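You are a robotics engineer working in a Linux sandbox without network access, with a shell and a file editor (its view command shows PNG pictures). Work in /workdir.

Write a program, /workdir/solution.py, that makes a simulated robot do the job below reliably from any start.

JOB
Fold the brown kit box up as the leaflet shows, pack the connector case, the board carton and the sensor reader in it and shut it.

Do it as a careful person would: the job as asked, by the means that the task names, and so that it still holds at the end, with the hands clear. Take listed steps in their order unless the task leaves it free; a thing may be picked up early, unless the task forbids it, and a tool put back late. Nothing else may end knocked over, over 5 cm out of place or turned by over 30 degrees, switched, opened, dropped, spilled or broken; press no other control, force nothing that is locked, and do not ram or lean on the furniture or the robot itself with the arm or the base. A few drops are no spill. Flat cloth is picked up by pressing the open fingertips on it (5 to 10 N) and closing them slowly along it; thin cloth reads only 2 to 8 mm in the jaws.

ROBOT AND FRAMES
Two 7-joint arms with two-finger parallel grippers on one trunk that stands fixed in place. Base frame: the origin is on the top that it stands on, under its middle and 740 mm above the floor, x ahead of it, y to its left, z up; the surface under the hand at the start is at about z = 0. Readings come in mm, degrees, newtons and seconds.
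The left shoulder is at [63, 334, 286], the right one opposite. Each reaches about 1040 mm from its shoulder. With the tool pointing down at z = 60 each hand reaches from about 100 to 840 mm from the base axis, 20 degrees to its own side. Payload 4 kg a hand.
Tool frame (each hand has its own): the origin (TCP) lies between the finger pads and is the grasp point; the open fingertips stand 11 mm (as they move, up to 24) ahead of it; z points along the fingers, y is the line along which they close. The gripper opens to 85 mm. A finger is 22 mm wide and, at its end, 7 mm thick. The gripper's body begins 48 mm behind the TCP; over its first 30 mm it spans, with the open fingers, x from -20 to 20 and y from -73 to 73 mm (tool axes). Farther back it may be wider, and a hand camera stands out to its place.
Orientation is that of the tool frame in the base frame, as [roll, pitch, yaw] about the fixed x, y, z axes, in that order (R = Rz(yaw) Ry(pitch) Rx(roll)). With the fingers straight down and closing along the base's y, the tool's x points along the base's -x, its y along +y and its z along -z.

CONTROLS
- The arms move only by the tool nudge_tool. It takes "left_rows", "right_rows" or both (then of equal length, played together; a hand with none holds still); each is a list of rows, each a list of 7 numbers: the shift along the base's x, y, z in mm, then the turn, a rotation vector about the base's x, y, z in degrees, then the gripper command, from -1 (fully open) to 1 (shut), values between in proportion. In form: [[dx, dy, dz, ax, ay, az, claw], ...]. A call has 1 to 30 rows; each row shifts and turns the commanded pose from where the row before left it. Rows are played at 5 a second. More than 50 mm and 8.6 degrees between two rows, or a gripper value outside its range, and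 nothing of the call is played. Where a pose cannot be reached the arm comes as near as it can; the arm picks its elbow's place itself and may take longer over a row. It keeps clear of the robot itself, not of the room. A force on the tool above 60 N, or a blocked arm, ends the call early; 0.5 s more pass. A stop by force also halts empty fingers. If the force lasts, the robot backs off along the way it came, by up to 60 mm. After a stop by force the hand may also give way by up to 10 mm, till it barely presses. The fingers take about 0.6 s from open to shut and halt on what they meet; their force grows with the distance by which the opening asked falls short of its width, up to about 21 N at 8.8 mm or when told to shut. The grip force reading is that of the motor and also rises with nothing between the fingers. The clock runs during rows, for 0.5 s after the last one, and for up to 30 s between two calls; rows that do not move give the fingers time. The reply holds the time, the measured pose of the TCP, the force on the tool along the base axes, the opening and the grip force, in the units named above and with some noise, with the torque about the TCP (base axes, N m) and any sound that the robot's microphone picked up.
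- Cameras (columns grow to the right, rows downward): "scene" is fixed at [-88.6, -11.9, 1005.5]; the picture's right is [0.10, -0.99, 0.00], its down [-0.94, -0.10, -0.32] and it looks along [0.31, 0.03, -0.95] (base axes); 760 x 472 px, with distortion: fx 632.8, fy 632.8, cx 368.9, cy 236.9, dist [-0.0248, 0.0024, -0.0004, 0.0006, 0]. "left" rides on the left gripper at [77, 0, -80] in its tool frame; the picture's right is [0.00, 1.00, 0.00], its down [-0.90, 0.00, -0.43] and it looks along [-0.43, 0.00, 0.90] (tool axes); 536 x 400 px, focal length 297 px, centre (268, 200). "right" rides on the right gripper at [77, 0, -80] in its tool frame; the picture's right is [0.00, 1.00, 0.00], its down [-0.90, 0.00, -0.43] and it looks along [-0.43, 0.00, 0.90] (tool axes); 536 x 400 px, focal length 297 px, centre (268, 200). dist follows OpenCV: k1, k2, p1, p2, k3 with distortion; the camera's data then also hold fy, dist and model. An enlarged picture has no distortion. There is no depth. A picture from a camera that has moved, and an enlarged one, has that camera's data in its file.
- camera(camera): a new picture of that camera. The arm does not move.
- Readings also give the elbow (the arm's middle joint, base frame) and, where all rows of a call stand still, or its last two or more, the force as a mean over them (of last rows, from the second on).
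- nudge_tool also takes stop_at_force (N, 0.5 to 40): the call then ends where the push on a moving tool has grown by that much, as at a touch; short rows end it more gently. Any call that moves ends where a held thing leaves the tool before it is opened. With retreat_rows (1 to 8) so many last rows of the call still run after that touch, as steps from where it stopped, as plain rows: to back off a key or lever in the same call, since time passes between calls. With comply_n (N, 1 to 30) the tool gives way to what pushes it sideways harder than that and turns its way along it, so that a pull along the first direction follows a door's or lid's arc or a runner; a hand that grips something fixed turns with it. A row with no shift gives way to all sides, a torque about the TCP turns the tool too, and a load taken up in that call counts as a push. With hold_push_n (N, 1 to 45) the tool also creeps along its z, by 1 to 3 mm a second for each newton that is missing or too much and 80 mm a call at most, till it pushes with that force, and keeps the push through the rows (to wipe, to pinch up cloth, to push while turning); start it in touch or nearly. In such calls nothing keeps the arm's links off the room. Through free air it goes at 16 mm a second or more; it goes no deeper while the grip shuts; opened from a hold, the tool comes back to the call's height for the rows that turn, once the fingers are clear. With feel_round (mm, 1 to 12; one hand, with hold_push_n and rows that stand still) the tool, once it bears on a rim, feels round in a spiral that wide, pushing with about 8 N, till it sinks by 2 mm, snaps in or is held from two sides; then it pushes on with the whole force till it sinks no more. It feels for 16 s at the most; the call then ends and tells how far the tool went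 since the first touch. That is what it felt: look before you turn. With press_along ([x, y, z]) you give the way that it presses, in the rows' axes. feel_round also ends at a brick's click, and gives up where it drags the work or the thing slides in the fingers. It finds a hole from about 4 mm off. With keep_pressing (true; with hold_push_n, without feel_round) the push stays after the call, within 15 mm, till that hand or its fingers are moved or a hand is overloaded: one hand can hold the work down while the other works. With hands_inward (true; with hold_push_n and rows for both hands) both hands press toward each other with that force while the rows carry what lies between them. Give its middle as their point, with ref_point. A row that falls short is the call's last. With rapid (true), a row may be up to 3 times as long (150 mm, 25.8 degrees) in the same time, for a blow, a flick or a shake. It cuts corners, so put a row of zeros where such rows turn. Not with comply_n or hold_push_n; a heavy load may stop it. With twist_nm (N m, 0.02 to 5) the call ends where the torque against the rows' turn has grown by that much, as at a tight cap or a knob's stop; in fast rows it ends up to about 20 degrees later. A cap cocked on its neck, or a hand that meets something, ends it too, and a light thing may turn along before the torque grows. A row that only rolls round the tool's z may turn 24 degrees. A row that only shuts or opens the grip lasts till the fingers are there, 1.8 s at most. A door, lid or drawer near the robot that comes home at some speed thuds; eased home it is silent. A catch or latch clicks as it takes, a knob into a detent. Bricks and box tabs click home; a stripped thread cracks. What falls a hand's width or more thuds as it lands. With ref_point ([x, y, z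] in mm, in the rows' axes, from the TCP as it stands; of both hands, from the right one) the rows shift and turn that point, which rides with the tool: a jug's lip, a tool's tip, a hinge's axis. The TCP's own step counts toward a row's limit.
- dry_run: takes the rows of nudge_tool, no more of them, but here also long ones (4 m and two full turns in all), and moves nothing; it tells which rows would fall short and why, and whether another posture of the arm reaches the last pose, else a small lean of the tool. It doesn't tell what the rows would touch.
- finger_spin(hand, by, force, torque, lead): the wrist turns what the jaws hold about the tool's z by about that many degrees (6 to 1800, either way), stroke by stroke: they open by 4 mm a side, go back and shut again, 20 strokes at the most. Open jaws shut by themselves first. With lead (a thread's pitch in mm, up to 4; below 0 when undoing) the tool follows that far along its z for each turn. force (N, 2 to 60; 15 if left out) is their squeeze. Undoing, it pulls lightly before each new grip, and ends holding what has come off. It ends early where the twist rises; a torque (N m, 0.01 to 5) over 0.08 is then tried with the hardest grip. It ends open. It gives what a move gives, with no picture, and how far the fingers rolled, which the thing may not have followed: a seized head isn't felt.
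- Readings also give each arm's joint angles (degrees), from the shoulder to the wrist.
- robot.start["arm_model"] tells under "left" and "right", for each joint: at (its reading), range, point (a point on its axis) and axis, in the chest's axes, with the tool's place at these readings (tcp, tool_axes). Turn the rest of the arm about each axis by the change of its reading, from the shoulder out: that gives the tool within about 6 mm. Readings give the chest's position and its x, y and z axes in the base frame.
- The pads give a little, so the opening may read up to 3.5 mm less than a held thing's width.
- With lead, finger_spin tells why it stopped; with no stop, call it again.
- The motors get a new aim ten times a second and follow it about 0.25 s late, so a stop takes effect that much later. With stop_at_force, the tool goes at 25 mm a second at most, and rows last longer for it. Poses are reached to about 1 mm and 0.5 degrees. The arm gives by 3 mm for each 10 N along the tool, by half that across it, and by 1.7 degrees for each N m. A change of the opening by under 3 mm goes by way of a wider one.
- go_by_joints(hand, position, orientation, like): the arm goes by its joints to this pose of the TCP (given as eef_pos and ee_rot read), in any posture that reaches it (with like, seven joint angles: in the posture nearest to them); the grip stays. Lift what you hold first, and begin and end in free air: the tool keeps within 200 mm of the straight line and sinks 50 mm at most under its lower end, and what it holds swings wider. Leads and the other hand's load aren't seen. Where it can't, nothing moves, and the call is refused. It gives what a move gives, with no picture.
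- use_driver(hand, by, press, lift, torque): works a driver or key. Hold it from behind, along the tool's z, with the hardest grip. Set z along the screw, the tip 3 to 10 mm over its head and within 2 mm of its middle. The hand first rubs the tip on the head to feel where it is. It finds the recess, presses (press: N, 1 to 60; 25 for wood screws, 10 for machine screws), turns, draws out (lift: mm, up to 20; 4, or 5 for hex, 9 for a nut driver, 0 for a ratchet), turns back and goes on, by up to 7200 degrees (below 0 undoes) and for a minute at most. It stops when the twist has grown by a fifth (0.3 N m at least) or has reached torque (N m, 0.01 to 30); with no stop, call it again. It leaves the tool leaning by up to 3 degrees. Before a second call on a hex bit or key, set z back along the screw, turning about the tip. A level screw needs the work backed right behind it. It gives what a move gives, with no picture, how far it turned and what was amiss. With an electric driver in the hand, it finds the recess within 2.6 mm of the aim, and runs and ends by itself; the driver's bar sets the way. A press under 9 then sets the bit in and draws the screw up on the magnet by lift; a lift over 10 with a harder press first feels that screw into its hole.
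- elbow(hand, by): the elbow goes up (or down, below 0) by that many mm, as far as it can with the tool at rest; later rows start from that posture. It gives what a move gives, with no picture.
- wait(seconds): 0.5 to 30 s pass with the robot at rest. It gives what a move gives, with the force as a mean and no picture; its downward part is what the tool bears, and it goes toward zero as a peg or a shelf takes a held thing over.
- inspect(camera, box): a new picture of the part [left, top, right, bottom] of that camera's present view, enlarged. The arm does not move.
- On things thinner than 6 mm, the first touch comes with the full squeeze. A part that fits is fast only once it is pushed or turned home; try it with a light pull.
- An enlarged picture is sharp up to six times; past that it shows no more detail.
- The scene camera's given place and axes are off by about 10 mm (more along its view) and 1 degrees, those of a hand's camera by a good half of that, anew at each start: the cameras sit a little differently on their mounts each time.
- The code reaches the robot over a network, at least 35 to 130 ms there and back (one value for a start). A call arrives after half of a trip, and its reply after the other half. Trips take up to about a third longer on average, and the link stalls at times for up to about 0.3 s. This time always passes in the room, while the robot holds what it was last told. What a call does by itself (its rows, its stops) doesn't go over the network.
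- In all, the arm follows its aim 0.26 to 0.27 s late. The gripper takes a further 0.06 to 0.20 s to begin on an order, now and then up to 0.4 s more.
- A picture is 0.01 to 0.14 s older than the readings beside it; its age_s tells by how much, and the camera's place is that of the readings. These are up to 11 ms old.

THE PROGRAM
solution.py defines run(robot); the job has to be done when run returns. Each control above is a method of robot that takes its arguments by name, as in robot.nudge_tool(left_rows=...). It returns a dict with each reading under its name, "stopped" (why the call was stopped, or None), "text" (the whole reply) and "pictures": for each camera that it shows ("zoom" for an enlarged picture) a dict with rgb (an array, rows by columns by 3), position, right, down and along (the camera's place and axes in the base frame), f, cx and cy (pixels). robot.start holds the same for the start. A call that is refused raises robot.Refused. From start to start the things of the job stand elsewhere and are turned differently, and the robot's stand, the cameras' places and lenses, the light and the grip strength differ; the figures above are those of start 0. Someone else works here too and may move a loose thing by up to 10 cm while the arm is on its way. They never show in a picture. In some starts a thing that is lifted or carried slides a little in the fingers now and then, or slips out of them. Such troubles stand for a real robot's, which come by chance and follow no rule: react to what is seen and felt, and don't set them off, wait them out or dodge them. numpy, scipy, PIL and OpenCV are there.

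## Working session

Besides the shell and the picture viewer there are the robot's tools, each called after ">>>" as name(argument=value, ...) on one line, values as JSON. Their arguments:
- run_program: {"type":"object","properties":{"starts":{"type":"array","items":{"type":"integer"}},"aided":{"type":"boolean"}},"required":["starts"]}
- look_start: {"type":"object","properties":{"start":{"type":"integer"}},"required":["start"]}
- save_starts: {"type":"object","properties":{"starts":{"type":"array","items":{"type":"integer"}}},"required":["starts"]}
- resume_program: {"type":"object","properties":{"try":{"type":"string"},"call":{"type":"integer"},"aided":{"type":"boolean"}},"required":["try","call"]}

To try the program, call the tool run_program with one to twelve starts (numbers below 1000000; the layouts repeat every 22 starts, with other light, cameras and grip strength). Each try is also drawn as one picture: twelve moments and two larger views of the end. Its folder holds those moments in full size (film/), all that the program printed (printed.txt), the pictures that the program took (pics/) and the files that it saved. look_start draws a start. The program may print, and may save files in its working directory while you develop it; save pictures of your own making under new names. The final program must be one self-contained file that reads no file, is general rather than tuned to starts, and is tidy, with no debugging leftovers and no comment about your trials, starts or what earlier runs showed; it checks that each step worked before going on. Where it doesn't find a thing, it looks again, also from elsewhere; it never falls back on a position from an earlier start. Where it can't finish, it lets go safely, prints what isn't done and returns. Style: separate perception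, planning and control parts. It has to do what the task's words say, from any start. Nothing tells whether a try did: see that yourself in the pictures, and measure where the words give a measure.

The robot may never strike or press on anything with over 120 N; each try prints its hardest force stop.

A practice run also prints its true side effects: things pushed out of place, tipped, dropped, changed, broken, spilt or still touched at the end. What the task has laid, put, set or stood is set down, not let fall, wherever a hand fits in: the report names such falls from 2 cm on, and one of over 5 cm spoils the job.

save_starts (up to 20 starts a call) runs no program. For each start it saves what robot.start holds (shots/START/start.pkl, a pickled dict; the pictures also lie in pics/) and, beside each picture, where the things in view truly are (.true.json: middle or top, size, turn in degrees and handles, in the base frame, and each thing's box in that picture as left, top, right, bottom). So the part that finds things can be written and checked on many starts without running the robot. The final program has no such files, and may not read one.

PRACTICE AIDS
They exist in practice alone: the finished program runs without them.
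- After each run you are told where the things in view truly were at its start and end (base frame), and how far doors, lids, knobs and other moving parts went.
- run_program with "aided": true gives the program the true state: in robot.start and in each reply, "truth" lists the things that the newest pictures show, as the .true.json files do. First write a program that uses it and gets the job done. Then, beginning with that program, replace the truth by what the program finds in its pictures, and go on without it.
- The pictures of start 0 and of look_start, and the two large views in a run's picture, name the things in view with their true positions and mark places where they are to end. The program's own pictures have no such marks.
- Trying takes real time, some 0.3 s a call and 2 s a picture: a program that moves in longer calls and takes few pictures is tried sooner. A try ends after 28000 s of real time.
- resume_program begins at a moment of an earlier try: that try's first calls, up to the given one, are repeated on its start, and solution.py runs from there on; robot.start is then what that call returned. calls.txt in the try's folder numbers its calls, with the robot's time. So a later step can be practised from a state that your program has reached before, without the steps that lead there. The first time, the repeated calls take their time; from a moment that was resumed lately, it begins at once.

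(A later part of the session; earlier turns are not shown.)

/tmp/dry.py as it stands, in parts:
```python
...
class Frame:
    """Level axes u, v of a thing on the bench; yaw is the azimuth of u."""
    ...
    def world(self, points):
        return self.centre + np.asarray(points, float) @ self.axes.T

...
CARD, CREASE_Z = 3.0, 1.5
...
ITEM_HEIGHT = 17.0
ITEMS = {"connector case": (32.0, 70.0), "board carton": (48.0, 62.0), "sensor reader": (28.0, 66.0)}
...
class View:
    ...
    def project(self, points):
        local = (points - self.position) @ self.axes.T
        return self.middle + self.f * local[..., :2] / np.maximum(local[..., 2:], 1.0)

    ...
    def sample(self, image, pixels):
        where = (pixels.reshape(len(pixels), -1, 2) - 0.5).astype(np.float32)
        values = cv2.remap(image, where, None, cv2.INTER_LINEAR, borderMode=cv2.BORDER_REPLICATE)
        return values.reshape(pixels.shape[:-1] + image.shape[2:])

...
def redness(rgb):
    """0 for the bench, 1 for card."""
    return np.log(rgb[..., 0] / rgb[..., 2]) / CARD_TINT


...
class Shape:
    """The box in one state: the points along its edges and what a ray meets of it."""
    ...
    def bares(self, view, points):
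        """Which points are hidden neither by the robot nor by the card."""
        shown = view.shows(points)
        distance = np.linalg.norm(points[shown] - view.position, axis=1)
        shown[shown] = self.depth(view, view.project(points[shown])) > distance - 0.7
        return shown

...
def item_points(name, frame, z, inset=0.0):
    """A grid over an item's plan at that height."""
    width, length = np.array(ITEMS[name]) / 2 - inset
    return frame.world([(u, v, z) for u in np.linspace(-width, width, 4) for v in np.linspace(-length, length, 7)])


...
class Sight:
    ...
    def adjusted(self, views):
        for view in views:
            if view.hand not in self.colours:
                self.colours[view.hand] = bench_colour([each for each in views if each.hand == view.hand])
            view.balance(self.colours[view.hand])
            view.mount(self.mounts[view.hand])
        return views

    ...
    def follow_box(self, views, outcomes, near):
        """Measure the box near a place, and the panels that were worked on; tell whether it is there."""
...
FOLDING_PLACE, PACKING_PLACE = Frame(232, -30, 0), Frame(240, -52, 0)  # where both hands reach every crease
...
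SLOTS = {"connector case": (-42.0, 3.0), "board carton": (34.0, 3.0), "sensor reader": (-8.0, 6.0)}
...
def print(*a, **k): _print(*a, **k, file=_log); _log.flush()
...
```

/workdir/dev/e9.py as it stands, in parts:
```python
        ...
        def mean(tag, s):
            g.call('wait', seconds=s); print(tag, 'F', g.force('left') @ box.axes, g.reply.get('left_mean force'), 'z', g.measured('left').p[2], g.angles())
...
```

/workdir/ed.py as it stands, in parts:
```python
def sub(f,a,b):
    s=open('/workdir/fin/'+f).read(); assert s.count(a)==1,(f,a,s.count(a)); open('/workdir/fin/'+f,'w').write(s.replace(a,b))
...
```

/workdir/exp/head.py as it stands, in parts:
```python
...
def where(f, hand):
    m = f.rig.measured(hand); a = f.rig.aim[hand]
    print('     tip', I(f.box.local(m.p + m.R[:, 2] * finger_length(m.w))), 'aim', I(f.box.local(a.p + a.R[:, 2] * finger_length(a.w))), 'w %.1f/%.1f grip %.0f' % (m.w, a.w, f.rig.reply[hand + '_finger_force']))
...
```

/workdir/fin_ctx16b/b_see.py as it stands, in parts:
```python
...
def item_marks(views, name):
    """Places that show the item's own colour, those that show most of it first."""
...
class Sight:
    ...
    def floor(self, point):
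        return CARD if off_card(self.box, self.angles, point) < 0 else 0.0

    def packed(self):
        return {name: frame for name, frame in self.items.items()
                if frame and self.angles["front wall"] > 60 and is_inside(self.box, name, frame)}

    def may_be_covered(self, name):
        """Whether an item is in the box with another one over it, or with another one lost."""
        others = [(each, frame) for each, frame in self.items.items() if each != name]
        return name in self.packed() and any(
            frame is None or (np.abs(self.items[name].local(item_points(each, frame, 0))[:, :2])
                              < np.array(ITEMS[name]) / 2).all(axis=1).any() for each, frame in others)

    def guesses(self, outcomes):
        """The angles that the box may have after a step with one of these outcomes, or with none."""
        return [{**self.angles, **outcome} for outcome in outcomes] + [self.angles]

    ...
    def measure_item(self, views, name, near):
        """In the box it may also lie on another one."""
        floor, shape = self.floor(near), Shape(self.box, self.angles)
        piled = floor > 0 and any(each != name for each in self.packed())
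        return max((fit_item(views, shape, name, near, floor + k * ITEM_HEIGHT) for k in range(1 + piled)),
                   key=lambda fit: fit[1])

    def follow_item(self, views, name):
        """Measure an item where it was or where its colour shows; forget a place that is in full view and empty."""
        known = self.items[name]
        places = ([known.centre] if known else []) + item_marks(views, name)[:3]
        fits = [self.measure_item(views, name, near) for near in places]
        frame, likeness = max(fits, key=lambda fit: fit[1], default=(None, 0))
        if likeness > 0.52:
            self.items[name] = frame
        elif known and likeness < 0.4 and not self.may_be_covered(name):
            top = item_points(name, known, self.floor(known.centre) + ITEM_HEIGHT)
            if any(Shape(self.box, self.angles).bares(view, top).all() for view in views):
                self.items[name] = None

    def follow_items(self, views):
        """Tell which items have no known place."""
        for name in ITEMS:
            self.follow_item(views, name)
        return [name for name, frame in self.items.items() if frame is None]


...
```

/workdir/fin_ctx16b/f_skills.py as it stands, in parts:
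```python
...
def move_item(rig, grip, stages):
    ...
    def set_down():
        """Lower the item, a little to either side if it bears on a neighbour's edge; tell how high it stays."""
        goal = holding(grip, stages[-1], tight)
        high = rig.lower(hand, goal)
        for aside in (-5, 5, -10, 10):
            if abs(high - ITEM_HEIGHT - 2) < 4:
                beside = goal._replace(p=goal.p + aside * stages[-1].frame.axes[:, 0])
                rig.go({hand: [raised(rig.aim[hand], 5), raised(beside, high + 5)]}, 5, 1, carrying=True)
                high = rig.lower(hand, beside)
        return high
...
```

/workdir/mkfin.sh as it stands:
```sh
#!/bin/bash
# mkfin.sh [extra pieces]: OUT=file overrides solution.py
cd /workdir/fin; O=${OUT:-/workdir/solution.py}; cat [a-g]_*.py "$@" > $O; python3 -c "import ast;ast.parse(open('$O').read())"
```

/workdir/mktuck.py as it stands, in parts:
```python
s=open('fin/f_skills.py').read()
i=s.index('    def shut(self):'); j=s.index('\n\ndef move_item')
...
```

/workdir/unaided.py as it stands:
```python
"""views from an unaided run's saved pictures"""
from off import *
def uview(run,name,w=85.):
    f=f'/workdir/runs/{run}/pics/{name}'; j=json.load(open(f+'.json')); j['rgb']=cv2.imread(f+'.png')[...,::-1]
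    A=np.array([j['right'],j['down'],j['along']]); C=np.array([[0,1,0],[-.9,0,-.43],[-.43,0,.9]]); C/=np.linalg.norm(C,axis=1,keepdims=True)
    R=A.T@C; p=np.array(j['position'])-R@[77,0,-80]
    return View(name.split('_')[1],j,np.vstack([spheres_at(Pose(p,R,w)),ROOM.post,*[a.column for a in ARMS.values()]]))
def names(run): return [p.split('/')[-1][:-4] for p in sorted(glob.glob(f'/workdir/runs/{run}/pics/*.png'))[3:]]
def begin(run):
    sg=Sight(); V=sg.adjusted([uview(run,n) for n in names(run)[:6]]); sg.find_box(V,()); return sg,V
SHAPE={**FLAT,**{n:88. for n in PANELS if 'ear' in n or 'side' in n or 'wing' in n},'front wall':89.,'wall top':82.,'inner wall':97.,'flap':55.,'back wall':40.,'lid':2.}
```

```bash
cd /workdir && awk '/> pick_and_place/{c++} c>=4' runs/106_start176/log.txt | awk '/> shut/{exit} {print}' | cut -c1-170
```

```text
> pick_and_place connector case #383 t749 real 949
  #384 t752 pick_and_place:1886 l F0 0 0 w48 z30.2 
  see low conn 1.1/-1.0 0.70
  move left 90 0 0.0 32.0 0 z58 n7 318 276 > 197 -49
  #386 t754 move_item:1737 l F1 1 -1 w48 z6.3 
  #387 t756 move_item:1738 l F1 0 0 w32 z4.3 conn=(320 277 9 y-92)
  #388 t762 carry:1721 l F0 0 0 w32 z61.9 conn=(222 -47 66 y-165)
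  #389 t764 carry:1721 l F0 0 0 w32 z61.4 conn=(196 -52 66 y180)
  #390 t767 set_down:1729 l F0 0 2 w32 z7.2 box=(239 -52 1 y0) conn=(196 -50 11 y180) stopped in row 12 (left hand): the force on the tool changed by as much as was asked
  #391 t768 move_item:1751 l F1 0 0 w37 z7.7 box=(236 -53 2 y0) conn=(194 -50 12 y179)
  #392 t770 move_item:1752 l F0 0 0 w37 z69.3 
  see conn 1.3/0.0 0.67 0.66
  #394 t772 attempt:1820 l F-1 0 -1 w37 z134.9 r F0 1 0 w85 z174.2 
  #395 t775 attempt:1820 J 
  #396 t776 attempt:1820 J 
  #397 t777 attempt:1820 l F1 0 0 w37 z158.0 r F-1 1 0 w85 z169.1 
  see box 0.5/-0.0 n245 s0.95
  see conn 1.1/0.0 0.72 0.72
  #400 t783 attempt:1820 J 
  #401 t785 attempt:1820 J 
  #402 t786 attempt:1820 l F1 1 0 w64 z75.7 r F0 0 0 w85 z174.0 
> pick_and_place board carton #402 t786 real 988
  #403 t788 pick_and_place:1886 l F0 0 0 w64 z30.0 
  see low boar 1.2/0.0 0.65
  move left -90 0 0.0 48.0 0 z58 n7 323 354 > 270 -49
  #405 t791 move_item:1737 l F0 0 0 w64 z7.4 
  #406 t792 move_item:1738 l F0 1 0 w48 z4.1 
  #407 t799 carry:1721 l F-1 0 0 w48 z63.4 boar=(314 -35 68 y45)
  #408 t801 carry:1721 l F0 0 0 w48 z61.6 boar=(271 -49 66 y0)
  #409 t804 set_down:1729 l F0 0 0 w48 z7.4 box=(236 -53 1 y0) conn=(194 -50 11 y179) boar=(269 -49 12 y0) stopped in row 12 (left hand): the force on the tool changed by
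  #410 t806 move_item:1751 l F0 1 0 w53 z8.2 box=(236 -53 2 y0) conn=(194 -50 12 y179)
  #411 t807 move_item:1752 l F-1 0 0 w53 z68.6 
  see boar 0.2/-1.0 0.55 0.56
  #413 t810 attempt:1820 l F0 0 0 w53 z138.1 r F0 0 1 w85 z174.0 
  #414 t813 attempt:1820 J 
  #415 t814 attempt:1820 J 
  #416 t815 attempt:1820 l F0 1 0 w53 z160.3 r F0 0 0 w85 z169.3 
  see box 0.8/-0.1 n246 s0.95
  see conn 1.1/0.0 0.71 0.70
  see boar 0.5/0.0 0.74 0.75
  #419 t822 attempt:1820 J 
  #420 t825 attempt:1820 J 
  #421 t827 attempt:1820 l F0 0 -1 w85 z199.3 r F0 0 0 w82 z78.9 
> pick_and_place sensor reader #421 t827 real 1030
  #422 t830 pick_and_place:1886 r F-1 0 0 w82 z33.2 
  see low sens 0.5/0.0 0.72
  move right 0 0 0.0 66.0 15 z58 n4 323 -243 > 227 -46
  #424 t832 move_item:1737 r F0 0 0 w82 z8.9 
  #425 t834 move_item:1738 r F0 0 1 w66 z4.0 sens=(323 -243 9 y-90)
  #426 t838 carry:1721 r F-1 0 -1 w66 z63.0 sens=(226 -48 67 y0)
  #427 t841 set_down:1729 r F0 0 1 w66 z7.0 box=(236 -53 1 y0) conn=(194 -50 11 y179) boar=(269 -49 11 y0) sens=(229 -45 11 y0) stopped in row 13 (right hand): the force 
  #428 t843 move_item:1751 r F0 0 0 w71 z8.4 box=(236 -53 2 y0) conn=(194 -50 12 y179) boar=(269 -49 12 y0) sens=(229 -45 12 y0)
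  #429 t844 move_item:1752 r F0 0 1 w71 z69.3 
  see sens 0.2/-1.0 0.72 0.72
  #431 t849 attempt:1820 J 
  #432 t851 attempt:1820 J 
  #433 t852 attempt:1820 l F-1 0 -1 w85 z168.9 r F0 0 0 w71 z163.9 
  see box 0.4/-0.4 n290 s0.90
  see conn 1.3/0.0 0.66 0.65
  see boar 0.9/0.0 0.76 0.75
  see sens 1.2/-1.0 0.67 0.67
```

```bash
cd /workdir && cat off.py | head -30; cat > t_floor.py <<'EOF'
from unaided import *
import sys
for s in map(int, sys.argv[1:]):
    run=f'107_start{s}'; N=names(run); sg,V=begin(run); sg.angles=dict(SHAPE)
    pairs=[(a,b) for a,b in zip(N,N[1:]) if a.endswith('left') and b.endswith('right') and int(b[:3])==int(a[:3])+1]
    pairs=pairs[-6:-2] if s!=190 else [p for p in pairs if 530<int(p[0][:3])<575]+[('555_right',)]
    out=[]
    for pr in pairs:
        V=sg.adjusted([uview(run,n) for n in pr]); sg.items=dict.fromkeys(ITEMS)
        if len(pr)>1 and not sg.follow_box(V,(),PACKING_PLACE): out.append(pr[0][:3]+' lost'); continue
        sh=Shape(sg.box,sg.angles); r=[]
        for name in ITEMS:
            f=Frame(*sg.box.world((*SLOTS[name],0))[:2],sg.box.yaw); P=item_points(name,f,CARD+ITEM_HEIGHT/2,3)
            red=np.array([np.where(sh.bares(v,P),redness(v.sample(v.rgb,v.project(P))),-9) for v in V]).max(axis=0)
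            r.append('%.2f(%.1f)'%((red>0.8).mean(),np.median(red)))
        out.append(pr[0][:3]+' '+' '.join(r))
    print(s,' | '.join(out),flush=True)
EOF
(python3 t_floor.py 190 186 187 188 189 191 > /tmp/f1 2>&1 &  python3 t_floor.py 192 193 194 195 196 197 > /tmp/f2 2>&1; wait); cat /tmp/f1 /tmp/f2
```

```text
"""offline helpers"""
import pickle,glob,json,time,sys,os,numpy as np,cv2
np.set_printoptions(precision=1,suppress=True,linewidth=200)
G={}; exec(compile(''.join(open('/workdir/fin/'+f).read() for f in sorted(os.listdir('/workdir/fin')) if f[0] in 'abcd' and f.endswith('.py')),'fin','exec'),G); globals().update({k:v for k,v in G.items() if not k.startswith('__')})
from lay import things
st=pickle.load(open('/workdir/shots/6/start.pkl','rb'))
ROOM=Room(st); ARMS=ROOM.arms
def view(f):
    s=pickle.load(open(f,'rb')); body=np.vstack([ARMS[h].spheres(s['q'][h],s['pose'][h][2]) for h in HANDS]+[ARMS[h].column for h in HANDS]+[ROOM.post])
    v=View(s['cam'],s['pic'],body); v.s=s; return v
FLAT={n:0.0 for n in PANELS}
def draw(v,shape,scale=2):
    im=cv2.resize(np.clip(v.rgb[...,::-1],0,255).astype(np.uint8),None,fx=scale,fy=scale,interpolation=cv2.INTER_CUBIC)
    i,p,n=shape.silhouette(v)
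    for a in p: cv2.circle(im,tuple(np.int32(a*scale*16-8).tolist()),16,(0,0,255),-1,shift=4)
    return im
190 534 lost | 560 0.00(-0.3) 0.00(-0.1) 0.79(1.1) | 566 0.00(-0.4) 0.00(-0.1) 0.68(1.2) | 571 lost | 555 0.00(-0.4) 0.00(-0.3) 0.93(1.1)
186 441 lost | 457 1.00(1.3) 1.00(1.5) 1.00(1.3) | 477 0.00(-0.3) 1.00(1.5) 1.00(1.5) | 495 0.00(-0.3) 0.00(-0.1) 1.00(1.4)
187 407 lost | 422 1.00(1.1) 1.00(1.2) 1.00(1.1) | 442 0.00(-0.5) 1.00(1.2) 1.00(1.1) | 462 0.00(-0.5) 0.00(-0.2) 1.00(1.1)
188 444 lost | 460 1.00(1.1) 1.00(1.2) 1.00(1.1) | 480 lost | 500 lost
189 448 lost | 464 1.00(1.4) 1.00(1.7) 1.00(1.4) | 484 0.00(-0.2) 1.00(1.8) 1.00(1.6) | 504 lost
191 413 lost | 429 1.00(1.1) 1.00(1.2) 1.00(1.1) | 449 0.00(-0.4) 1.00(1.2) 1.00(1.2) | 469 0.00(-0.4) 0.14(-0.2) 1.00(1.2)
192 432 lost | 448 1.00(1.1) 1.00(1.2) 1.00(1.1) | 468 0.00(-0.5) 1.00(1.2) 1.00(1.1) | 488 lost
193 434 lost | 450 lost | 466 1.00(1.1) 1.00(1.3) 1.00(1.2) | 486 0.00(-0.6) 1.00(1.3) 1.00(1.2)
194 421 lost | 437 1.00(1.1) 1.00(1.2) 1.00(1.1) | 457 0.00(-0.5) 1.00(1.2) 1.00(1.1) | 477 0.00(-0.5) 0.00(-0.2) 1.00(1.1)
195 443 lost | 459 1.00(1.1) 1.00(1.3) 1.00(1.2) | 479 0.00(-0.6) 1.00(1.3) 1.00(1.2) | 499 0.00(-0.5) 0.14(-0.2) 1.00(1.2)
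196 438 lost | 454 1.00(1.1) 1.00(1.2) 1.00(1.1) | 474 0.00(-0.7) 1.00(1.2) 1.00(1.2) | 494 0.00(-0.7) 0.04(-0.2) 1.00(1.2)
197 417 lost | 433 lost | 453 lost | 473 0.00(-0.4) 0.07(-0.2) 1.00(1.2)
```

```bash
cd /workdir && cat ed.py && python3 - <<'EOF'
from ed import *
sub('f_skills.py','for aside in (-5, 5, -10, 10):','for aside in (-2.5, 2.5, -5, 5, -7.5, 7.5, -10, 10):')
s=open('fin/b_see.py').read()
a=s.index('    def may_be_covered'); b=s.index('    def guesses')
s=s[:a]+s[b:]
old=s[s.index('    def follow_item(self'):s.index('    def follow_items')]
new='''    def is_gone(self, views, name):
        """Whether an item's place is in full view and empty; in the box it may lie on its edge or under another."""
        known, shape = self.items[name], Shape(self.box, self.angles)
        if name not in self.packed():
            top = item_points(name, known, self.floor(known.centre) + ITEM_HEIGHT)
            return any(shape.bares(view, top).all() for view in views)
        points = item_points(name, known, CARD + ITEM_HEIGHT / 2, 3)
        return np.any([shape.bares(view, points) & (redness(view.sample(view.rgb, view.project(points))) > 0.8)
                       for view in views], axis=0).all()

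    def follow_item(self, views, name):
        """Measure an item where it was or where its colour shows; forget a place that it has left."""
        known = self.items[name]
        places = ([known.centre] if known else []) + item_marks(views, name)[:3]
        fits = [self.measure_item(views, name, near) for near in places]
        frame, likeness = max(fits, key=lambda fit: fit[1], default=(None, 0))
        if likeness > 0.52:
            self.items[name] = frame
        elif known and likeness < 0.4 and self.is_gone(views, name):
            self.items[name] = None

'''
open('fin/b_see.py','w').write(s.replace(old,new))
EOF
cat > t_gone.py <<'EOF'
from unaided import *
run='107_start190'; sg,V=begin(run); sg.angles=dict(SHAPE)
V=sg.adjusted([uview(run,n) for n in ('560_left','561_right')]); print(sg.follow_box(V,(),PACKING_PLACE), sg.box.centre)
for pr in (('555_right',),('560_left','561_right'),('566_left','567_right','571_left','572_right','576_left','577_right'),('534_left','535_right')):
    V=sg.adjusted([uview(run,n) for n in pr]); sg.items['sensor reader']=Frame(233,-45,180)
    print(pr, sg.follow_items(V), {n:f.centre[:2] for n,f in sg.packed().items()})
EOF
python3 t_gone.py & ./dry.sh 5 16 2>&1 | tail -8; wait; ./mkfin.sh; awk 'length>120' solution.py; python3 -m pyflakes solution.py; diff <(cat fin_ctx16b/[a-g]_*.py) solution.py | head -70
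```

```text
def sub(f,a,b):
    s=open('/workdir/fin/'+f).read(); assert s.count(a)==1,(f,a,s.count(a)); open('/workdir/fin/'+f,'w').write(s.replace(a,b))
def between(f,a,b,new):
    s=open('/workdir/fin/'+f).read(); i=s.index(a); j=s.index(b,i) if b else len(s); open('/workdir/fin/'+f,'w').write(s[:i]+new+s[j:])
True [237.8 -49.1   0. ]
('555_right',) ['board carton'] {'connector case': array([195.9, -42.2]), 'sensor reader': array([233., -45.])}
('560_left', '561_right') [] {'connector case': array([196.8, -42.2]), 'board carton': array([272.7, -43.3]), 'sensor reader': array([233., -45.])}
('566_left', '567_right', '571_left', '572_right', '576_left', '577_right') [] {'connector case': array([197.2, -41.3]), 'board carton': array([273.1, -42.8]), 'sensor reader': array([233., -45.])}
('534_left', '535_right') [] {'connector case': array([197.2, -42. ]), 'board carton': array([273.1, -43.8])}
===== 5;! go attempt:1822 -5.5 r-lamp | 26 lj7;L 90 0 0 48.0 0 z18 n4 285 93 > 322 278;L 180 20 0 70.0 0 z33 n5 64 165 > 322 355;L -90 0 0 32.0 0 z58 n7 322 355 > 198 -49;L 90 0 0 48.0 0 z58 n7 322 278 > 274 -49;R 0 0 0 66.0 15 z58 n4 311 -263 > 232 -46;OK;END #459 t817
== 16;L -90 9 0 48.0 0 z18 n4 242 431 > 322 278;L 0 27 0 70.0 0 z18 n4 192 318 > 322 355;R 0 9 0 66.0 15 z33 n5 191 -109 > 325 -245;L 90 0 0 32.0 0 z58 n7 322 355 > 198 -49;L -90 0 0 48.0 0 z58 n7 322 278 > 274 -49;R 0 9 0 66.0 15 z58 n4 325 -245 > 232 -46;OK;END #474 t856
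614,620d613
<     def may_be_covered(self, name):
<         """Whether an item is in the box with another one over it, or with another one lost."""
<         others = [(each, frame) for each, frame in self.items.items() if each != name]
<         return name in self.packed() and any(
<             frame is None or (np.abs(self.items[name].local(item_points(each, frame, 0))[:, :2])
<                               < np.array(ITEMS[name]) / 2).all(axis=1).any() for each, frame in others)
< 
661a655,664
>     def is_gone(self, views, name):
>         """Whether an item's place is in full view and empty; in the box it may lie on its edge or under another."""
>         known, shape = self.items[name], Shape(self.box, self.angles)
>         if name not in self.packed():
>             top = item_points(name, known, self.floor(known.centre) + ITEM_HEIGHT)
>             return any(shape.bares(view, top).all() for view in views)
>         points = item_points(name, known, CARD + ITEM_HEIGHT / 2, 3)
>         return np.any([shape.bares(view, points) & (redness(view.sample(view.rgb, view.project(points))) > 0.8)
>                        for view in views], axis=0).all()
> 
663c666
<         """Measure an item where it was or where its colour shows; forget a place that is in full view and empty."""
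---
>         """Measure an item where it was or where its colour shows; forget a place that it has left."""
670,673c673,674
<         elif known and likeness < 0.4 and not self.may_be_covered(name):
<             top = item_points(name, known, self.floor(known.centre) + ITEM_HEIGHT)
<             if any(Shape(self.box, self.angles).bares(view, top).all() for view in views):
<                 self.items[name] = None
---
>         elif known and likeness < 0.4 and self.is_gone(views, name):
>             self.items[name] = None
1730c1731
<         for aside in (-5, 5, -10, 10):
---
>         for aside in (-2.5, 2.5, -5, 5, -7.5, 7.5, -10, 10):
python3.13: No module named pyflakes
```

```bash
cd /workdir && mkdir -p fin_ctx17a && cp fin/*.py fin_ctx17a/ && ./mkfin.sh && grep -c "truth\|pickle" solution.py
```

```text
0
```

>>> run_program(starts=[198,199,200,201,202,203,204,205,206,207,208,209])

```text
start 198: the program ran to its end; ended at 1379 s after 595 calls; force stops 0; side effects: none; picture: runs/110_start198/film.png
truly, at the start (base frame, mm): brown kit box middle [152.0, -25.0, 2.0], turned -60.0 degrees; connector case middle [272.0, 316.0, 9.0], turned -127.0 degrees; brown kit box inside top [154.0, -24.0, 3.0], turned -60.0 degrees; board carton middle [183.0, 201.0, 9.0], turned 22.0 degrees; sensor reader middle [236.0, -201.0, 9.0], turned -159.0 degrees; box leaflet middle [518.0, -38.0, 133.0], turned -89.0 degrees; brown kit box right lid wing middle [325.0, -24.0, 2.0], turned to 0.0 degrees (shut 90.0, open 0.0); brown kit box right back ear middle [266.0, -70.0, 2.0], turned to 0.0 degrees (shut 90.0, open 0.0); brown kit box lid middle [280.0, 49.0, 2.0], turned to -0.0 degrees (shut 90.0, open 0.0); brown kit box lid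 flap middle [337.0, 82.0, 2.0], turned to 0.0 degrees (shut 90.0, open 0.0); brown kit box right side middle [201.0, -108.0, 2.0], turned to 0.0 degrees (shut 90.0, open 0.0); brown kit box back wall middle [218.0, 13.0, 2.0], turned to -0.0 degrees (shut 90.0, open 0.0); brown kit box left lid wing middle [239.0, 124.0, 2.0], turned to 0.0 degrees (shut 90.0, open 0.0); brown kit box right front ear middle [134.0, -147.0, 2.0], turned to -0.0 degrees (shut 90.0, open 0.0); brown kit box left back ear middle [170.0, 96.0, 2.0], turned to 0.0 degrees (shut 90.0, open 0.0); brown kit box front wall middle [86.0, -64.0, 2.0], turned to -0.0 degrees (shut 90.0, open 0.0)
truly, at the end (base frame, mm): brown kit box middle [244.0, -52.0, 2.0], turned -1.0 degrees; connector case middle [201.0, -64.0, 12.0], turned 0.0 degrees; brown kit box inside top [244.0, -50.0, 3.0], turned -1.0 degrees; board carton middle [278.0, -55.0, 12.0], turned -4.0 degrees; sensor reader middle [237.0, -46.0, 12.0], turned 179.0 degrees; brown kit box lid flap middle [246.0, 67.0, 126.0], turned to 55.5 degrees (shut 90.0, open 0.0); brown kit box lid middle [245.0, 58.0, 66.0], turned to 46.6 degrees (shut 90.0, open 0.0); brown kit box left lid wing middle [172.0, 47.0, 72.0], turned to 84.1 degrees (shut 90.0, open 0.0); brown kit box right lid wing middle [318.0, 45.0, 73.0], turned to 89.3 degrees (shut 90.0, open 0.0); brown kit box wall top middle [244.0, -105.0, 41.0], turned to 89.6 degrees (shut 90.0, open 0.0); brown kit box front wall middle [244.0, -109.0, 21.0], turned to 89.2 degrees (shut 90.0, open 0.0); brown kit box inner wall middle [244.0, -102.0, 21.0], turned to 89.3 degrees (shut 90.0, open 0.0); brown kit box back wall middle [245.0, 23.0, 9.0], turned to 23.4 degrees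 (shut 90.0, open 0.0); brown kit box left back ear middle [190.0, 6.0, 21.0], turned to 79.9 degrees (shut 90.0, open 0.0); brown kit box right front ear middle [296.0, -106.0, 21.0], turned to 89.5 degrees (shut 90.0, open 0.0); brown kit box right back ear middle [300.0, 4.0, 21.0], turned to 81.4 degrees (shut 90.0, open 0.0)
truly, parts that move: brown kit box right lid wing turns from 90 (shut) to 0 (open) degrees: 0 at the start, 0 to 165.6 on the way, 89.3 at the end; brown kit box right back ear turns from 90 (shut) to 0 (open) degrees: 0 at the start, -77.6 to 154.7 on the way, 81.4 at the end; brown kit box lid turns from 90 (shut) to 0 (open) degrees: -0 at the start, -0.1 to 90 on the way, 46.6 at the end; brown kit box lid flap turns from 90 (shut) to 0 (open) degrees: 0 at the start, 0 to 108.2 on the way, 55.5 at the end; brown kit box right side turns from 90 (shut) to 0 (open) degrees: 0 at the start, 0 to 160.7 on the way, 89 at the end; brown kit box back wall turns from 90 (shut) to 0 (open) degrees: -0 at the start, -0.2 to 48.9 on the way, 23.4 at the end; brown kit box left lid wing turns from 90 (shut) to 0 (open) degrees: 0 at the start, 0 to 162.8 on the way, 84.1 at the end; brown kit box right front ear turns from 90 (shut) to 0 (open) degrees: -0 at the start, -75.9 to 165.4 on the way, 89.5 at the end
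A motion failed: a wing caught on a side
Stopped: an item is in the way. Not done: shut the lid and tuck its flap in.

start 199: the program ran to its end; ended at 1050 s after 504 calls; force stops 0; side effects: none; picture: runs/110_start199/film.png
truly, at the start (base frame, mm): brown kit box middle [78.0, 160.0, 2.0], turned -125.0 degrees; connector case middle [178.0, 377.0, 9.0], turned 160.0 degrees; board carton middle [300.0, 427.0, 9.0], turned -144.0 degrees; sensor reader middle [112.0, -118.0, 9.0], turned -5.0 degrees; box leaflet middle [488.0, 164.0, 133.0], turned -92.0 degrees; brown kit box lid flap middle [253.0, 36.0, 2.0], turned to 0.0 degrees (shut 90.0, open 0.0); brown kit box left lid wing middle [250.0, 144.0, 2.0], turned to 0.0 degrees (shut 90.0, open 0.0); brown kit box lid middle [198.0, 75.0, 2.0], turned to -0.0 degrees (shut 90.0, open 0.0); brown kit box right lid wing middle [151.0, 3.0, 2.0], turned to 0.0 degrees (shut 90.0, open 0.0); brown kit box back wall middle [140.0, 116.0, 2.0], turned to -0.0 degrees (shut 90.0, open 0.0); brown kit box left back ear middle [195.0, 194.0, 2.0], turned to 0.0 degrees (shut 90.0, open 0.0); brown kit box left side middle [133.0, 238.0, 2.0], turned to 0.0 degrees (shut 90.0, open 0.0)
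truly, at the end (base frame, mm): brown kit box middle [243.0, -52.0, 2.0], turned -1.0 degrees; brown kit box inside top [243.0, -50.0, 3.0], turned -1.0 degrees; brown kit box wall top middle [242.0, -105.0, 41.0], turned to 91.3 degrees (shut 90.0, open 0.0); brown kit box lid flap middle [242.0, -97.0, 30.0], turned to 87.6 degrees (shut 90.0, open 0.0); brown kit box back wall middle [243.0, 6.0, 21.0], turned to 86.4 degrees (shut 90.0, open 0.0); brown kit box front wall middle [242.0, -109.0, 21.0], turned to 89.2 degrees (shut 90.0, open 0.0); brown kit box inner wall middle [242.0, -101.0, 21.0], turned to 87.6 degrees (shut 90.0, open 0.0); brown kit box lid middle [243.0, -44.0, 43.0], turned to 91.0 degrees (shut 90.0, open 0.0); brown kit box right front ear middle [295.0, -106.0, 21.0], turned to 89.5 degrees (shut 90.0, open 0.0); brown kit box right back ear middle [298.0, 1.0, 21.0], turned to 89.2 degrees (shut 90.0, open 0.0); brown kit box left lid wing middle [170.0, -46.0, 29.0], turned to 87.0 degrees (shut 90.0, open 0.0); brown kit box right lid wing middle [316.0, -48.0, 29.0], turned to 87.0 degrees (shut 90.0, open 0.0); brown kit box left side middle [166.0, -51.0, 21.0], turned to 89.2 degrees (shut 90.0, open 0.0); brown kit box right side middle [320.0, -52.0, 21.0], turned to 89.5 degrees (shut 90.0, open 0.0); box leaflet middle [491.0, 167.0, 133.0], turned -92.0 degrees
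truly, parts that move: brown kit box lid flap turns from 90 (shut) to 0 (open) degrees: 0 at the start, 0 to 110.2 on the way, 87.6 at the end; brown kit box left lid wing turns from 90 (shut) to 0 (open) degrees: 0 at the start, -0.1 to 162.9 on the way, 87 at the end; brown kit box lid turns from 90 (shut) to 0 (open) degrees: -0 at the start, -0 to 91 on the way, 91 at the end; brown kit box right lid wing turns from 90 (shut) to 0 (open) degrees: 0 at the start, 0 to 163.1 on the way, 87 at the end; brown kit box back wall turns from 90 (shut) to 0 (open) degrees: -0 at the start, -0.2 to 90.7 on the way, 86.4 at the end; brown kit box left back ear turns from 90 (shut) to 0 (open) degrees: 0 at the start, -78.2 to 152.8 on the way, 89.2 at the end; brown kit box left side turns from 90 (shut) to 0 (open) degrees: 0 at the start, 0 to 160.7 on the way, 89.2 at the end; brown kit box right side turns from 90 (shut) to 0 (open) degrees: 0 at the start, 0 to 160.6 on the way, 89.5 at the end
A motion failed: the board carton is not where it was
The box is folded, packed and shut.

start 200: the program ran to its end; ended at 911 s after 471 calls; force stops 0; side effects: none; picture: runs/110_start200/film.png
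truly, at the start (base frame, mm): brown kit box middle [158.0, 11.0, 2.0], turned -115.0 degrees; connector case middle [323.0, 147.0, 9.0], turned -168.0 degrees; brown kit box inside top [160.0, 10.0, 3.0], turned -115.0 degrees; board carton middle [228.0, 163.0, 9.0], turned 104.0 degrees; sensor reader middle [160.0, -264.0, 9.0], turned 66.0 degrees; box leaflet middle [498.0, 87.0, 133.0], turned -96.0 degrees; brown kit box lid flap middle [351.0, -81.0, 2.0], turned to -0.0 degrees (shut 90.0, open 0.0); brown kit box right lid wing middle [257.0, -131.0, 2.0], turned to 0.0 degrees (shut 90.0, open 0.0); brown kit box lid middle [291.0, -53.0, 2.0], turned to -0.0 degrees (shut 90.0, open 0.0); brown kit box left back ear middle [268.0, 65.0, 2.0], turned to 0.0 degrees (shut 90.0, open 0.0); brown kit box left lid wing middle [330.0, 24.0, 2.0], turned to 0.0 degrees (shut 90.0, open 0.0); brown kit box right back ear middle [185.0, -108.0, 2.0], turned to 0.0 degrees (shut 90.0, open 0.0); brown kit box back wall middle [227.0, -22.0, 2.0], turned to 0.0 degrees (shut 90.0, open 0.0); brown kit box left side middle [200.0, 97.0, 2.0], turned to -0.0 degrees (shut 90.0, open 0.0); brown kit box right side middle [117.0, -76.0, 2.0], turned to -0.0 degrees (shut 90.0, open 0.0); brown kit box left front ear middle [129.0, 130.0, 2.0], turned to 0.0 degrees (shut 90.0, open 0.0)
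truly, at the end (base frame, mm): brown kit box inside top [240.0, -50.0, 3.0], turned -1.0 degrees; brown kit box wall top middle [239.0, -106.0, 41.0], turned to 90.4 degrees (shut 90.0, open 0.0); brown kit box lid flap middle [239.0, -97.0, 30.0], turned to 87.7 degrees (shut 90.0, open 0.0); brown kit box back wall middle [242.0, 6.0, 21.0], turned to 86.4 degrees (shut 90.0, open 0.0); brown kit box front wall middle [239.0, -109.0, 21.0], turned to 89.2 degrees (shut 90.0, open 0.0); brown kit box inner wall middle [239.0, -102.0, 21.0], turned to 88.6 degrees (shut 90.0, open 0.0); brown kit box lid middle [240.0, -45.0, 43.0], turned to 90.9 degrees (shut 90.0, open 0.0); brown kit box right front ear middle [291.0, -107.0, 21.0], turned to 89.5 degrees (shut 90.0, open 0.0); brown kit box right back ear middle [296.0, 0.0, 21.0], turned to 89.2 degrees (shut 90.0, open 0.0); brown kit box left lid wing middle [168.0, -46.0, 29.0], turned to 86.9 degrees (shut 90.0, open 0.0); brown kit box right lid wing middle [313.0, -49.0, 29.0], turned to 87.0 degrees (shut 90.0, open 0.0); brown kit box left side middle [164.0, -50.0, 21.0], turned to 89.1 degrees (shut 90.0, open 0.0); brown kit box right side middle [317.0, -54.0, 21.0], turned to 89.4 degrees (shut 90.0, open 0.0); box leaflet middle [498.0, 87.0, 133.0], turned -96.0 degrees
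truly, parts that move: brown kit box lid flap turns from 90 (shut) to 0 (open) degrees: -0 at the start, -0 to 107.9 on the way, 87.7 at the end; brown kit box right lid wing turns from 90 (shut) to 0 (open) degrees: 0 at the start, 0 to 163.7 on the way, 87 at the end; brown kit box lid turns from 90 (shut) to 0 (open) degrees: -0 at the start, -0.1 to 90.9 on the way, 90.9 at the end; brown kit box left back ear turns from 90 (shut) to 0 (open) degrees: 0 at the start, -77.8 to 153.7 on the way, 89.2 at the end; brown kit box left lid wing turns from 90 (shut) to 0 (open) degrees: 0 at the start, 0 to 163.4 on the way, 86.9 at the end; brown kit box right back ear turns from 90 (shut) to 0 (open) degrees: 0 at the start, -78.1 to 158.2 on the way, 89.2 at the end; brown kit box back wall turns from 90 (shut) to 0 (open) degrees: 0 at the start, -0.2 to 90.7 on the way, 86.4 at the end; brown kit box left side turns from 90 (shut) to 0 (open) degrees: -0 at the start, -0 to 160.5 on the way, 89.1 at the end
The box is folded, packed and shut.

start 201: the program ran to its end; ended at 1340 s after 591 calls; force stops 0; side effects: none; picture: runs/110_start201/film.png
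truly, at the start (base frame, mm): brown kit box middle [154.0, -48.0, 2.0], turned -60.0 degrees; connector case middle [257.0, 265.0, 9.0], turned -138.0 degrees; brown kit box inside top [156.0, -47.0, 3.0], turned -60.0 degrees; board carton middle [351.0, 198.0, 9.0], turned 164.0 degrees; sensor reader middle [328.0, -178.0, 9.0], turned 67.0 degrees; box leaflet middle [504.0, 0.0, 133.0], turned -90.0 degrees; brown kit box lid flap middle [339.0, 59.0, 2.0], turned to 0.0 degrees (shut 90.0, open 0.0); brown kit box right lid wing middle [327.0, -48.0, 2.0], turned to 0.0 degrees (shut 90.0, open 0.0); brown kit box right back ear middle [268.0, -93.0, 2.0], turned to 0.0 degrees (shut 90.0, open 0.0); brown kit box left lid wing middle [241.0, 101.0, 2.0], turned to 0.0 degrees (shut 90.0, open 0.0); brown kit box right side middle [202.0, -132.0, 2.0], turned to 0.0 degrees (shut 90.0, open 0.0); brown kit box lid middle [282.0, 25.0, 2.0], turned to -0.0 degrees (shut 90.0, open 0.0); brown kit box back wall middle [220.0, -10.0, 2.0], turned to -0.0 degrees (shut 90.0, open 0.0); brown kit box right front ear middle [135.0, -170.0, 2.0], turned to -0.0 degrees (shut 90.0, open 0.0); brown kit box left back ear middle [172.0, 72.0, 2.0], turned to 0.0 degrees (shut 90.0, open 0.0); brown kit box front wall middle [88.0, -86.0, 2.0], turned to -0.0 degrees (shut 90.0, open 0.0)
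truly, at the end (base frame, mm): brown kit box middle [242.0, -50.0, 2.0], turned 0.0 degrees; connector case middle [198.0, -59.0, 12.0], turned -178.0 degrees; brown kit box inside top [242.0, -48.0, 3.0], turned 0.0 degrees; board carton middle [278.0, -53.0, 12.0], turned 178.0 degrees; sensor reader middle [234.0, -42.0, 12.0], turned 0.0 degrees; brown kit box lid flap middle [242.0, 55.0, 140.0], turned to 17.7 degrees (shut 90.0, open 0.0); brown kit box lid middle [242.0, 48.0, 75.0], turned to 45.4 degrees (shut 90.0, open 0.0); brown kit box left lid wing middle [168.0, 34.0, 79.0], turned to 83.9 degrees (shut 90.0, open 0.0); brown kit box right lid wing middle [315.0, 35.0, 79.0], turned to 83.7 degrees (shut 90.0, open 0.0); brown kit box wall top middle [242.0, -103.0, 41.0], turned to 87.9 degrees (shut 90.0, open 0.0); brown kit box left back ear middle [187.0, 6.0, 21.0], turned to 83.2 degrees (shut 90.0, open 0.0); brown kit box front wall middle [242.0, -107.0, 21.0], turned to 89.2 degrees (shut 90.0, open 0.0); brown kit box back wall middle [242.0, 23.0, 13.0], turned to 34.7 degrees (shut 90.0, open 0.0); brown kit box inner wall middle [242.0, -100.0, 22.0], turned to 91.0 degrees (shut 90.0, open 0.0); brown kit box right back ear middle [297.0, 6.0, 21.0], turned to 82.9 degrees (shut 90.0, open 0.0); brown kit box right front ear middle [294.0, -103.0, 21.0], turned to 89.5 degrees (shut 90.0, open 0.0)
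truly, parts that move: brown kit box lid flap turns from 90 (shut) to 0 (open) degrees: 0 at the start, -2.7 to 105.5 on the way, 17.7 at the end; brown kit box right lid wing turns from 90 (shut) to 0 (open) degrees: 0 at the start, 0 to 163.5 on the way, 83.7 at the end; brown kit box right back ear turns from 90 (shut) to 0 (open) degrees: 0 at the start, -77.5 to 156.2 on the way, 82.9 at the end; brown kit box left lid wing turns from 90 (shut) to 0 (open) degrees: 0 at the start, 0 to 162.9 on the way, 83.9 at the end; brown kit box right side turns from 90 (shut) to 0 (open) degrees: 0 at the start, 0 to 160.6 on the way, 88.9 at the end; brown kit box lid turns from 90 (shut) to 0 (open) degrees: -0 at the start, -0.1 to 88.1 on the way, 45.4 at the end; brown kit box back wall turns from 90 (shut) to 0 (open) degrees: -0 at the start, -0.2 to 70.3 on the way, 34.7 at the end; brown kit box right front ear turns from 90 (shut) to 0 (open) degrees: -0 at the start, -74.9 to 161.5 on the way, 89.5 at the end
A motion failed: the flap caught on the front wall
Stopped: not found: box. Not done: shut the lid and tuck its flap in.

start 202: the program ran to its end; ended at 986 s after 499 calls; force stops 0; side effects: none; picture: runs/110_start202/film.png
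truly, at the start (base frame, mm): brown kit box middle [69.0, 165.0, 2.0], turned -115.0 degrees; connector case middle [184.0, 381.0, 9.0], turned -169.0 degrees; brown kit box inside top [70.0, 164.0, 3.0], turned -115.0 degrees; board carton middle [291.0, 377.0, 9.0], turned -137.0 degrees; sensor reader middle [80.0, -81.0, 9.0], turned 139.0 degrees; box leaflet middle [483.0, 42.0, 133.0], turned -93.0 degrees; brown kit box lid flap middle [263.0, 76.0, 2.0], turned to 0.0 degrees (shut 90.0, open 0.0); hub hood middle [245.0, 825.0, 40.0], turned -90.0 degrees; brown kit box lid middle [202.0, 103.0, 2.0], turned to -0.0 degrees (shut 90.0, open 0.0); brown kit box right lid wing middle [169.0, 24.0, 2.0], turned to 0.0 degrees (shut 90.0, open 0.0); brown kit box left lid wing middle [240.0, 181.0, 2.0], turned to 0.0 degrees (shut 90.0, open 0.0); brown kit box back wall middle [138.0, 133.0, 2.0], turned to -0.0 degrees (shut 90.0, open 0.0); brown kit box right back ear middle [97.0, 46.0, 2.0], turned to 0.0 degrees (shut 90.0, open 0.0); brown kit box left back ear middle [177.0, 220.0, 2.0], turned to 0.0 degrees (shut 90.0, open 0.0)
truly, at the end (base frame, mm): brown kit box middle [240.0, -51.0, 2.0], turned -2.0 degrees; brown kit box inside top [240.0, -49.0, 3.0], turned -2.0 degrees; brown kit box wall top middle [239.0, -104.0, 41.0], turned to 90.3 degrees (shut 90.0, open 0.0); brown kit box lid flap middle [239.0, -96.0, 30.0], turned to 87.6 degrees (shut 90.0, open 0.0); brown kit box back wall middle [242.0, 7.0, 21.0], turned to 86.5 degrees (shut 90.0, open 0.0); brown kit box front wall middle [239.0, -108.0, 21.0], turned to 89.2 degrees (shut 90.0, open 0.0); brown kit box inner wall middle [239.0, -101.0, 21.0], turned to 88.6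 degrees (shut 90.0, open 0.0); brown kit box lid middle [241.0, -44.0, 43.0], turned to 91.0 degrees (shut 90.0, open 0.0); brown kit box right front ear middle [291.0, -106.0, 21.0], turned to 89.5 degrees (shut 90.0, open 0.0); brown kit box right back ear middle [297.0, 1.0, 21.0], turned to 89.2 degrees (shut 90.0, open 0.0); brown kit box left lid wing middle [168.0, -44.0, 29.0], turned to 87.9 degrees (shut 90.0, open 0.0); brown kit box right lid wing middle [313.0, -49.0, 29.0], turned to 88.5 degrees (shut 90.0, open 0.0); brown kit box left side middle [164.0, -48.0, 21.0], turned to 89.1 degrees (shut 90.0, open 0.0); brown kit box right side middle [317.0, -53.0, 21.0], turned to 89.1 degrees (shut 90.0, open 0.0); box leaflet middle [485.0, 44.0, 133.0], turned -93.0 degrees
truly, parts that move: brown kit box lid flap turns from 90 (shut) to 0 (open) degrees: 0 at the start, 0 to 107.7 on the way, 87.6 at the end; brown kit box lid turns from 90 (shut) to 0 (open) degrees: -0 at the start, -0 to 91 on the way, 91 at the end; brown kit box right lid wing turns from 90 (shut) to 0 (open) degrees: 0 at the start, 0 to 168.5 on the way, 88.5 at the end; brown kit box left lid wing turns from 90 (shut) to 0 (open) degrees: 0 at the start, 0 to 163.4 on the way, 87.9 at the end; brown kit box back wall turns from 90 (shut) to 0 (open) degrees: -0 at the start, -0.2 to 90.7 on the way, 86.5 at the end; brown kit box right back ear turns from 90 (shut) to 0 (open) degrees: 0 at the start, -77.4 to 155 on the way, 89.2 at the end; brown kit box left back ear turns from 90 (shut) to 0 (open) degrees: 0 at the start, -78.3 to 155.1 on the way, 89.2 at the end; brown kit box right side turns from 90 (shut) to 0 (open) degrees: 0 at the start, 0 to 160.5 on the way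, 89.1 at the end
The box is folded, packed and shut.

start 203: the program ran to its end; ended at 1464 s after 703 calls; force stops 0; side effects: none; picture: runs/110_start203/film.png
truly, at the start (base frame, mm): brown kit box middle [169.0, -64.0, 2.0], turned -92.0 degrees; connector case middle [64.0, 165.0, 9.0], turned 88.0 degrees; brown kit box inside top [171.0, -64.0, 3.0], turned -92.0 degrees; board carton middle [285.0, 93.0, 9.0], turned -120.0 degrees; sensor reader middle [311.0, -263.0, 9.0], turned -24.0 degrees; box leaflet middle [499.0, 90.0, 133.0], turned -84.0 degrees; brown kit box left lid wing middle [322.0, 16.0, 2.0], turned to 0.0 degrees (shut 90.0, open 0.0); brown kit box right lid wing middle [316.0, -156.0, 2.0], turned to 0.0 degrees (shut 90.0, open 0.0); brown kit box right back ear middle [241.0, -163.0, 2.0], turned to 0.0 degrees (shut 90.0, open 0.0); brown kit box lid flap middle [383.0, -72.0, 2.0], turned to 0.0 degrees (shut 90.0, open 0.0); brown kit box left back ear middle [248.0, 29.0, 2.0], turned to 0.0 degrees (shut 90.0, open 0.0); brown kit box lid middle [316.0, -70.0, 2.0], turned to -0.0 degrees (shut 90.0, open 0.0); brown kit box right side middle [166.0, -161.0, 2.0], turned to 0.0 degrees (shut 90.0, open 0.0); brown kit box back wall middle [245.0, -67.0, 2.0], turned to -0.0 degrees (shut 90.0, open 0.0); brown kit box left side middle [173.0, 32.0, 2.0], turned to 0.0 degrees (shut 90.0, open 0.0); brown kit box right front ear middle [88.0, -157.0, 2.0], turned to -0.0 degrees (shut 90.0, open 0.0)
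truly, at the end (base frame, mm): brown kit box middle [240.0, -55.0, 2.0], turned 0.0 degrees; connector case middle [192.0, -65.0, 12.0], turned 0.0 degrees; brown kit box inside top [240.0, -53.0, 3.0], turned 0.0 degrees; board carton middle [276.0, -67.0, 12.0], turned 172.0 degrees; sensor reader middle [231.0, -43.0, 12.0], turned 1.0 degrees; brown kit box lid flap middle [239.0, 39.0, 137.0], turned to 43.1 degrees (shut 90.0, open 0.0); brown kit box lid middle [239.0, 41.0, 74.0], turned to 50.0 degrees (shut 90.0, open 0.0); brown kit box left lid wing middle [167.0, 27.0, 78.0], turned to 86.8 degrees (shut 90.0, open 0.0); brown kit box right lid wing middle [312.0, 28.0, 78.0], turned to 86.5 degrees (shut 90.0, open 0.0); brown kit box wall top middle [240.0, -108.0, 41.0], turned to 86.6 degrees (shut 90.0, open 0.0); brown kit box front wall middle [240.0, -112.0, 21.0], turned to 89.2 degrees (shut 90.0, open 0.0); brown kit box inner wall middle [240.0, -104.0, 22.0], turned to 92.3 degrees (shut 90.0, open 0.0); brown kit box left back ear middle [186.0, -1.0, 20.0], turned to 87.2 degrees (shut 90.0, open 0.0); brown kit box back wall middle [240.0, 18.0, 12.0], turned to 32.8 degrees (shut 90.0, open 0.0); brown kit box right back ear middle [294.0, 1.0, 21.0], turned to 84.3 degrees (shut 90.0, open 0.0); brown kit box right front ear middle [292.0, -108.0, 21.0], turned to 89.5 degrees (shut 90.0, open 0.0)
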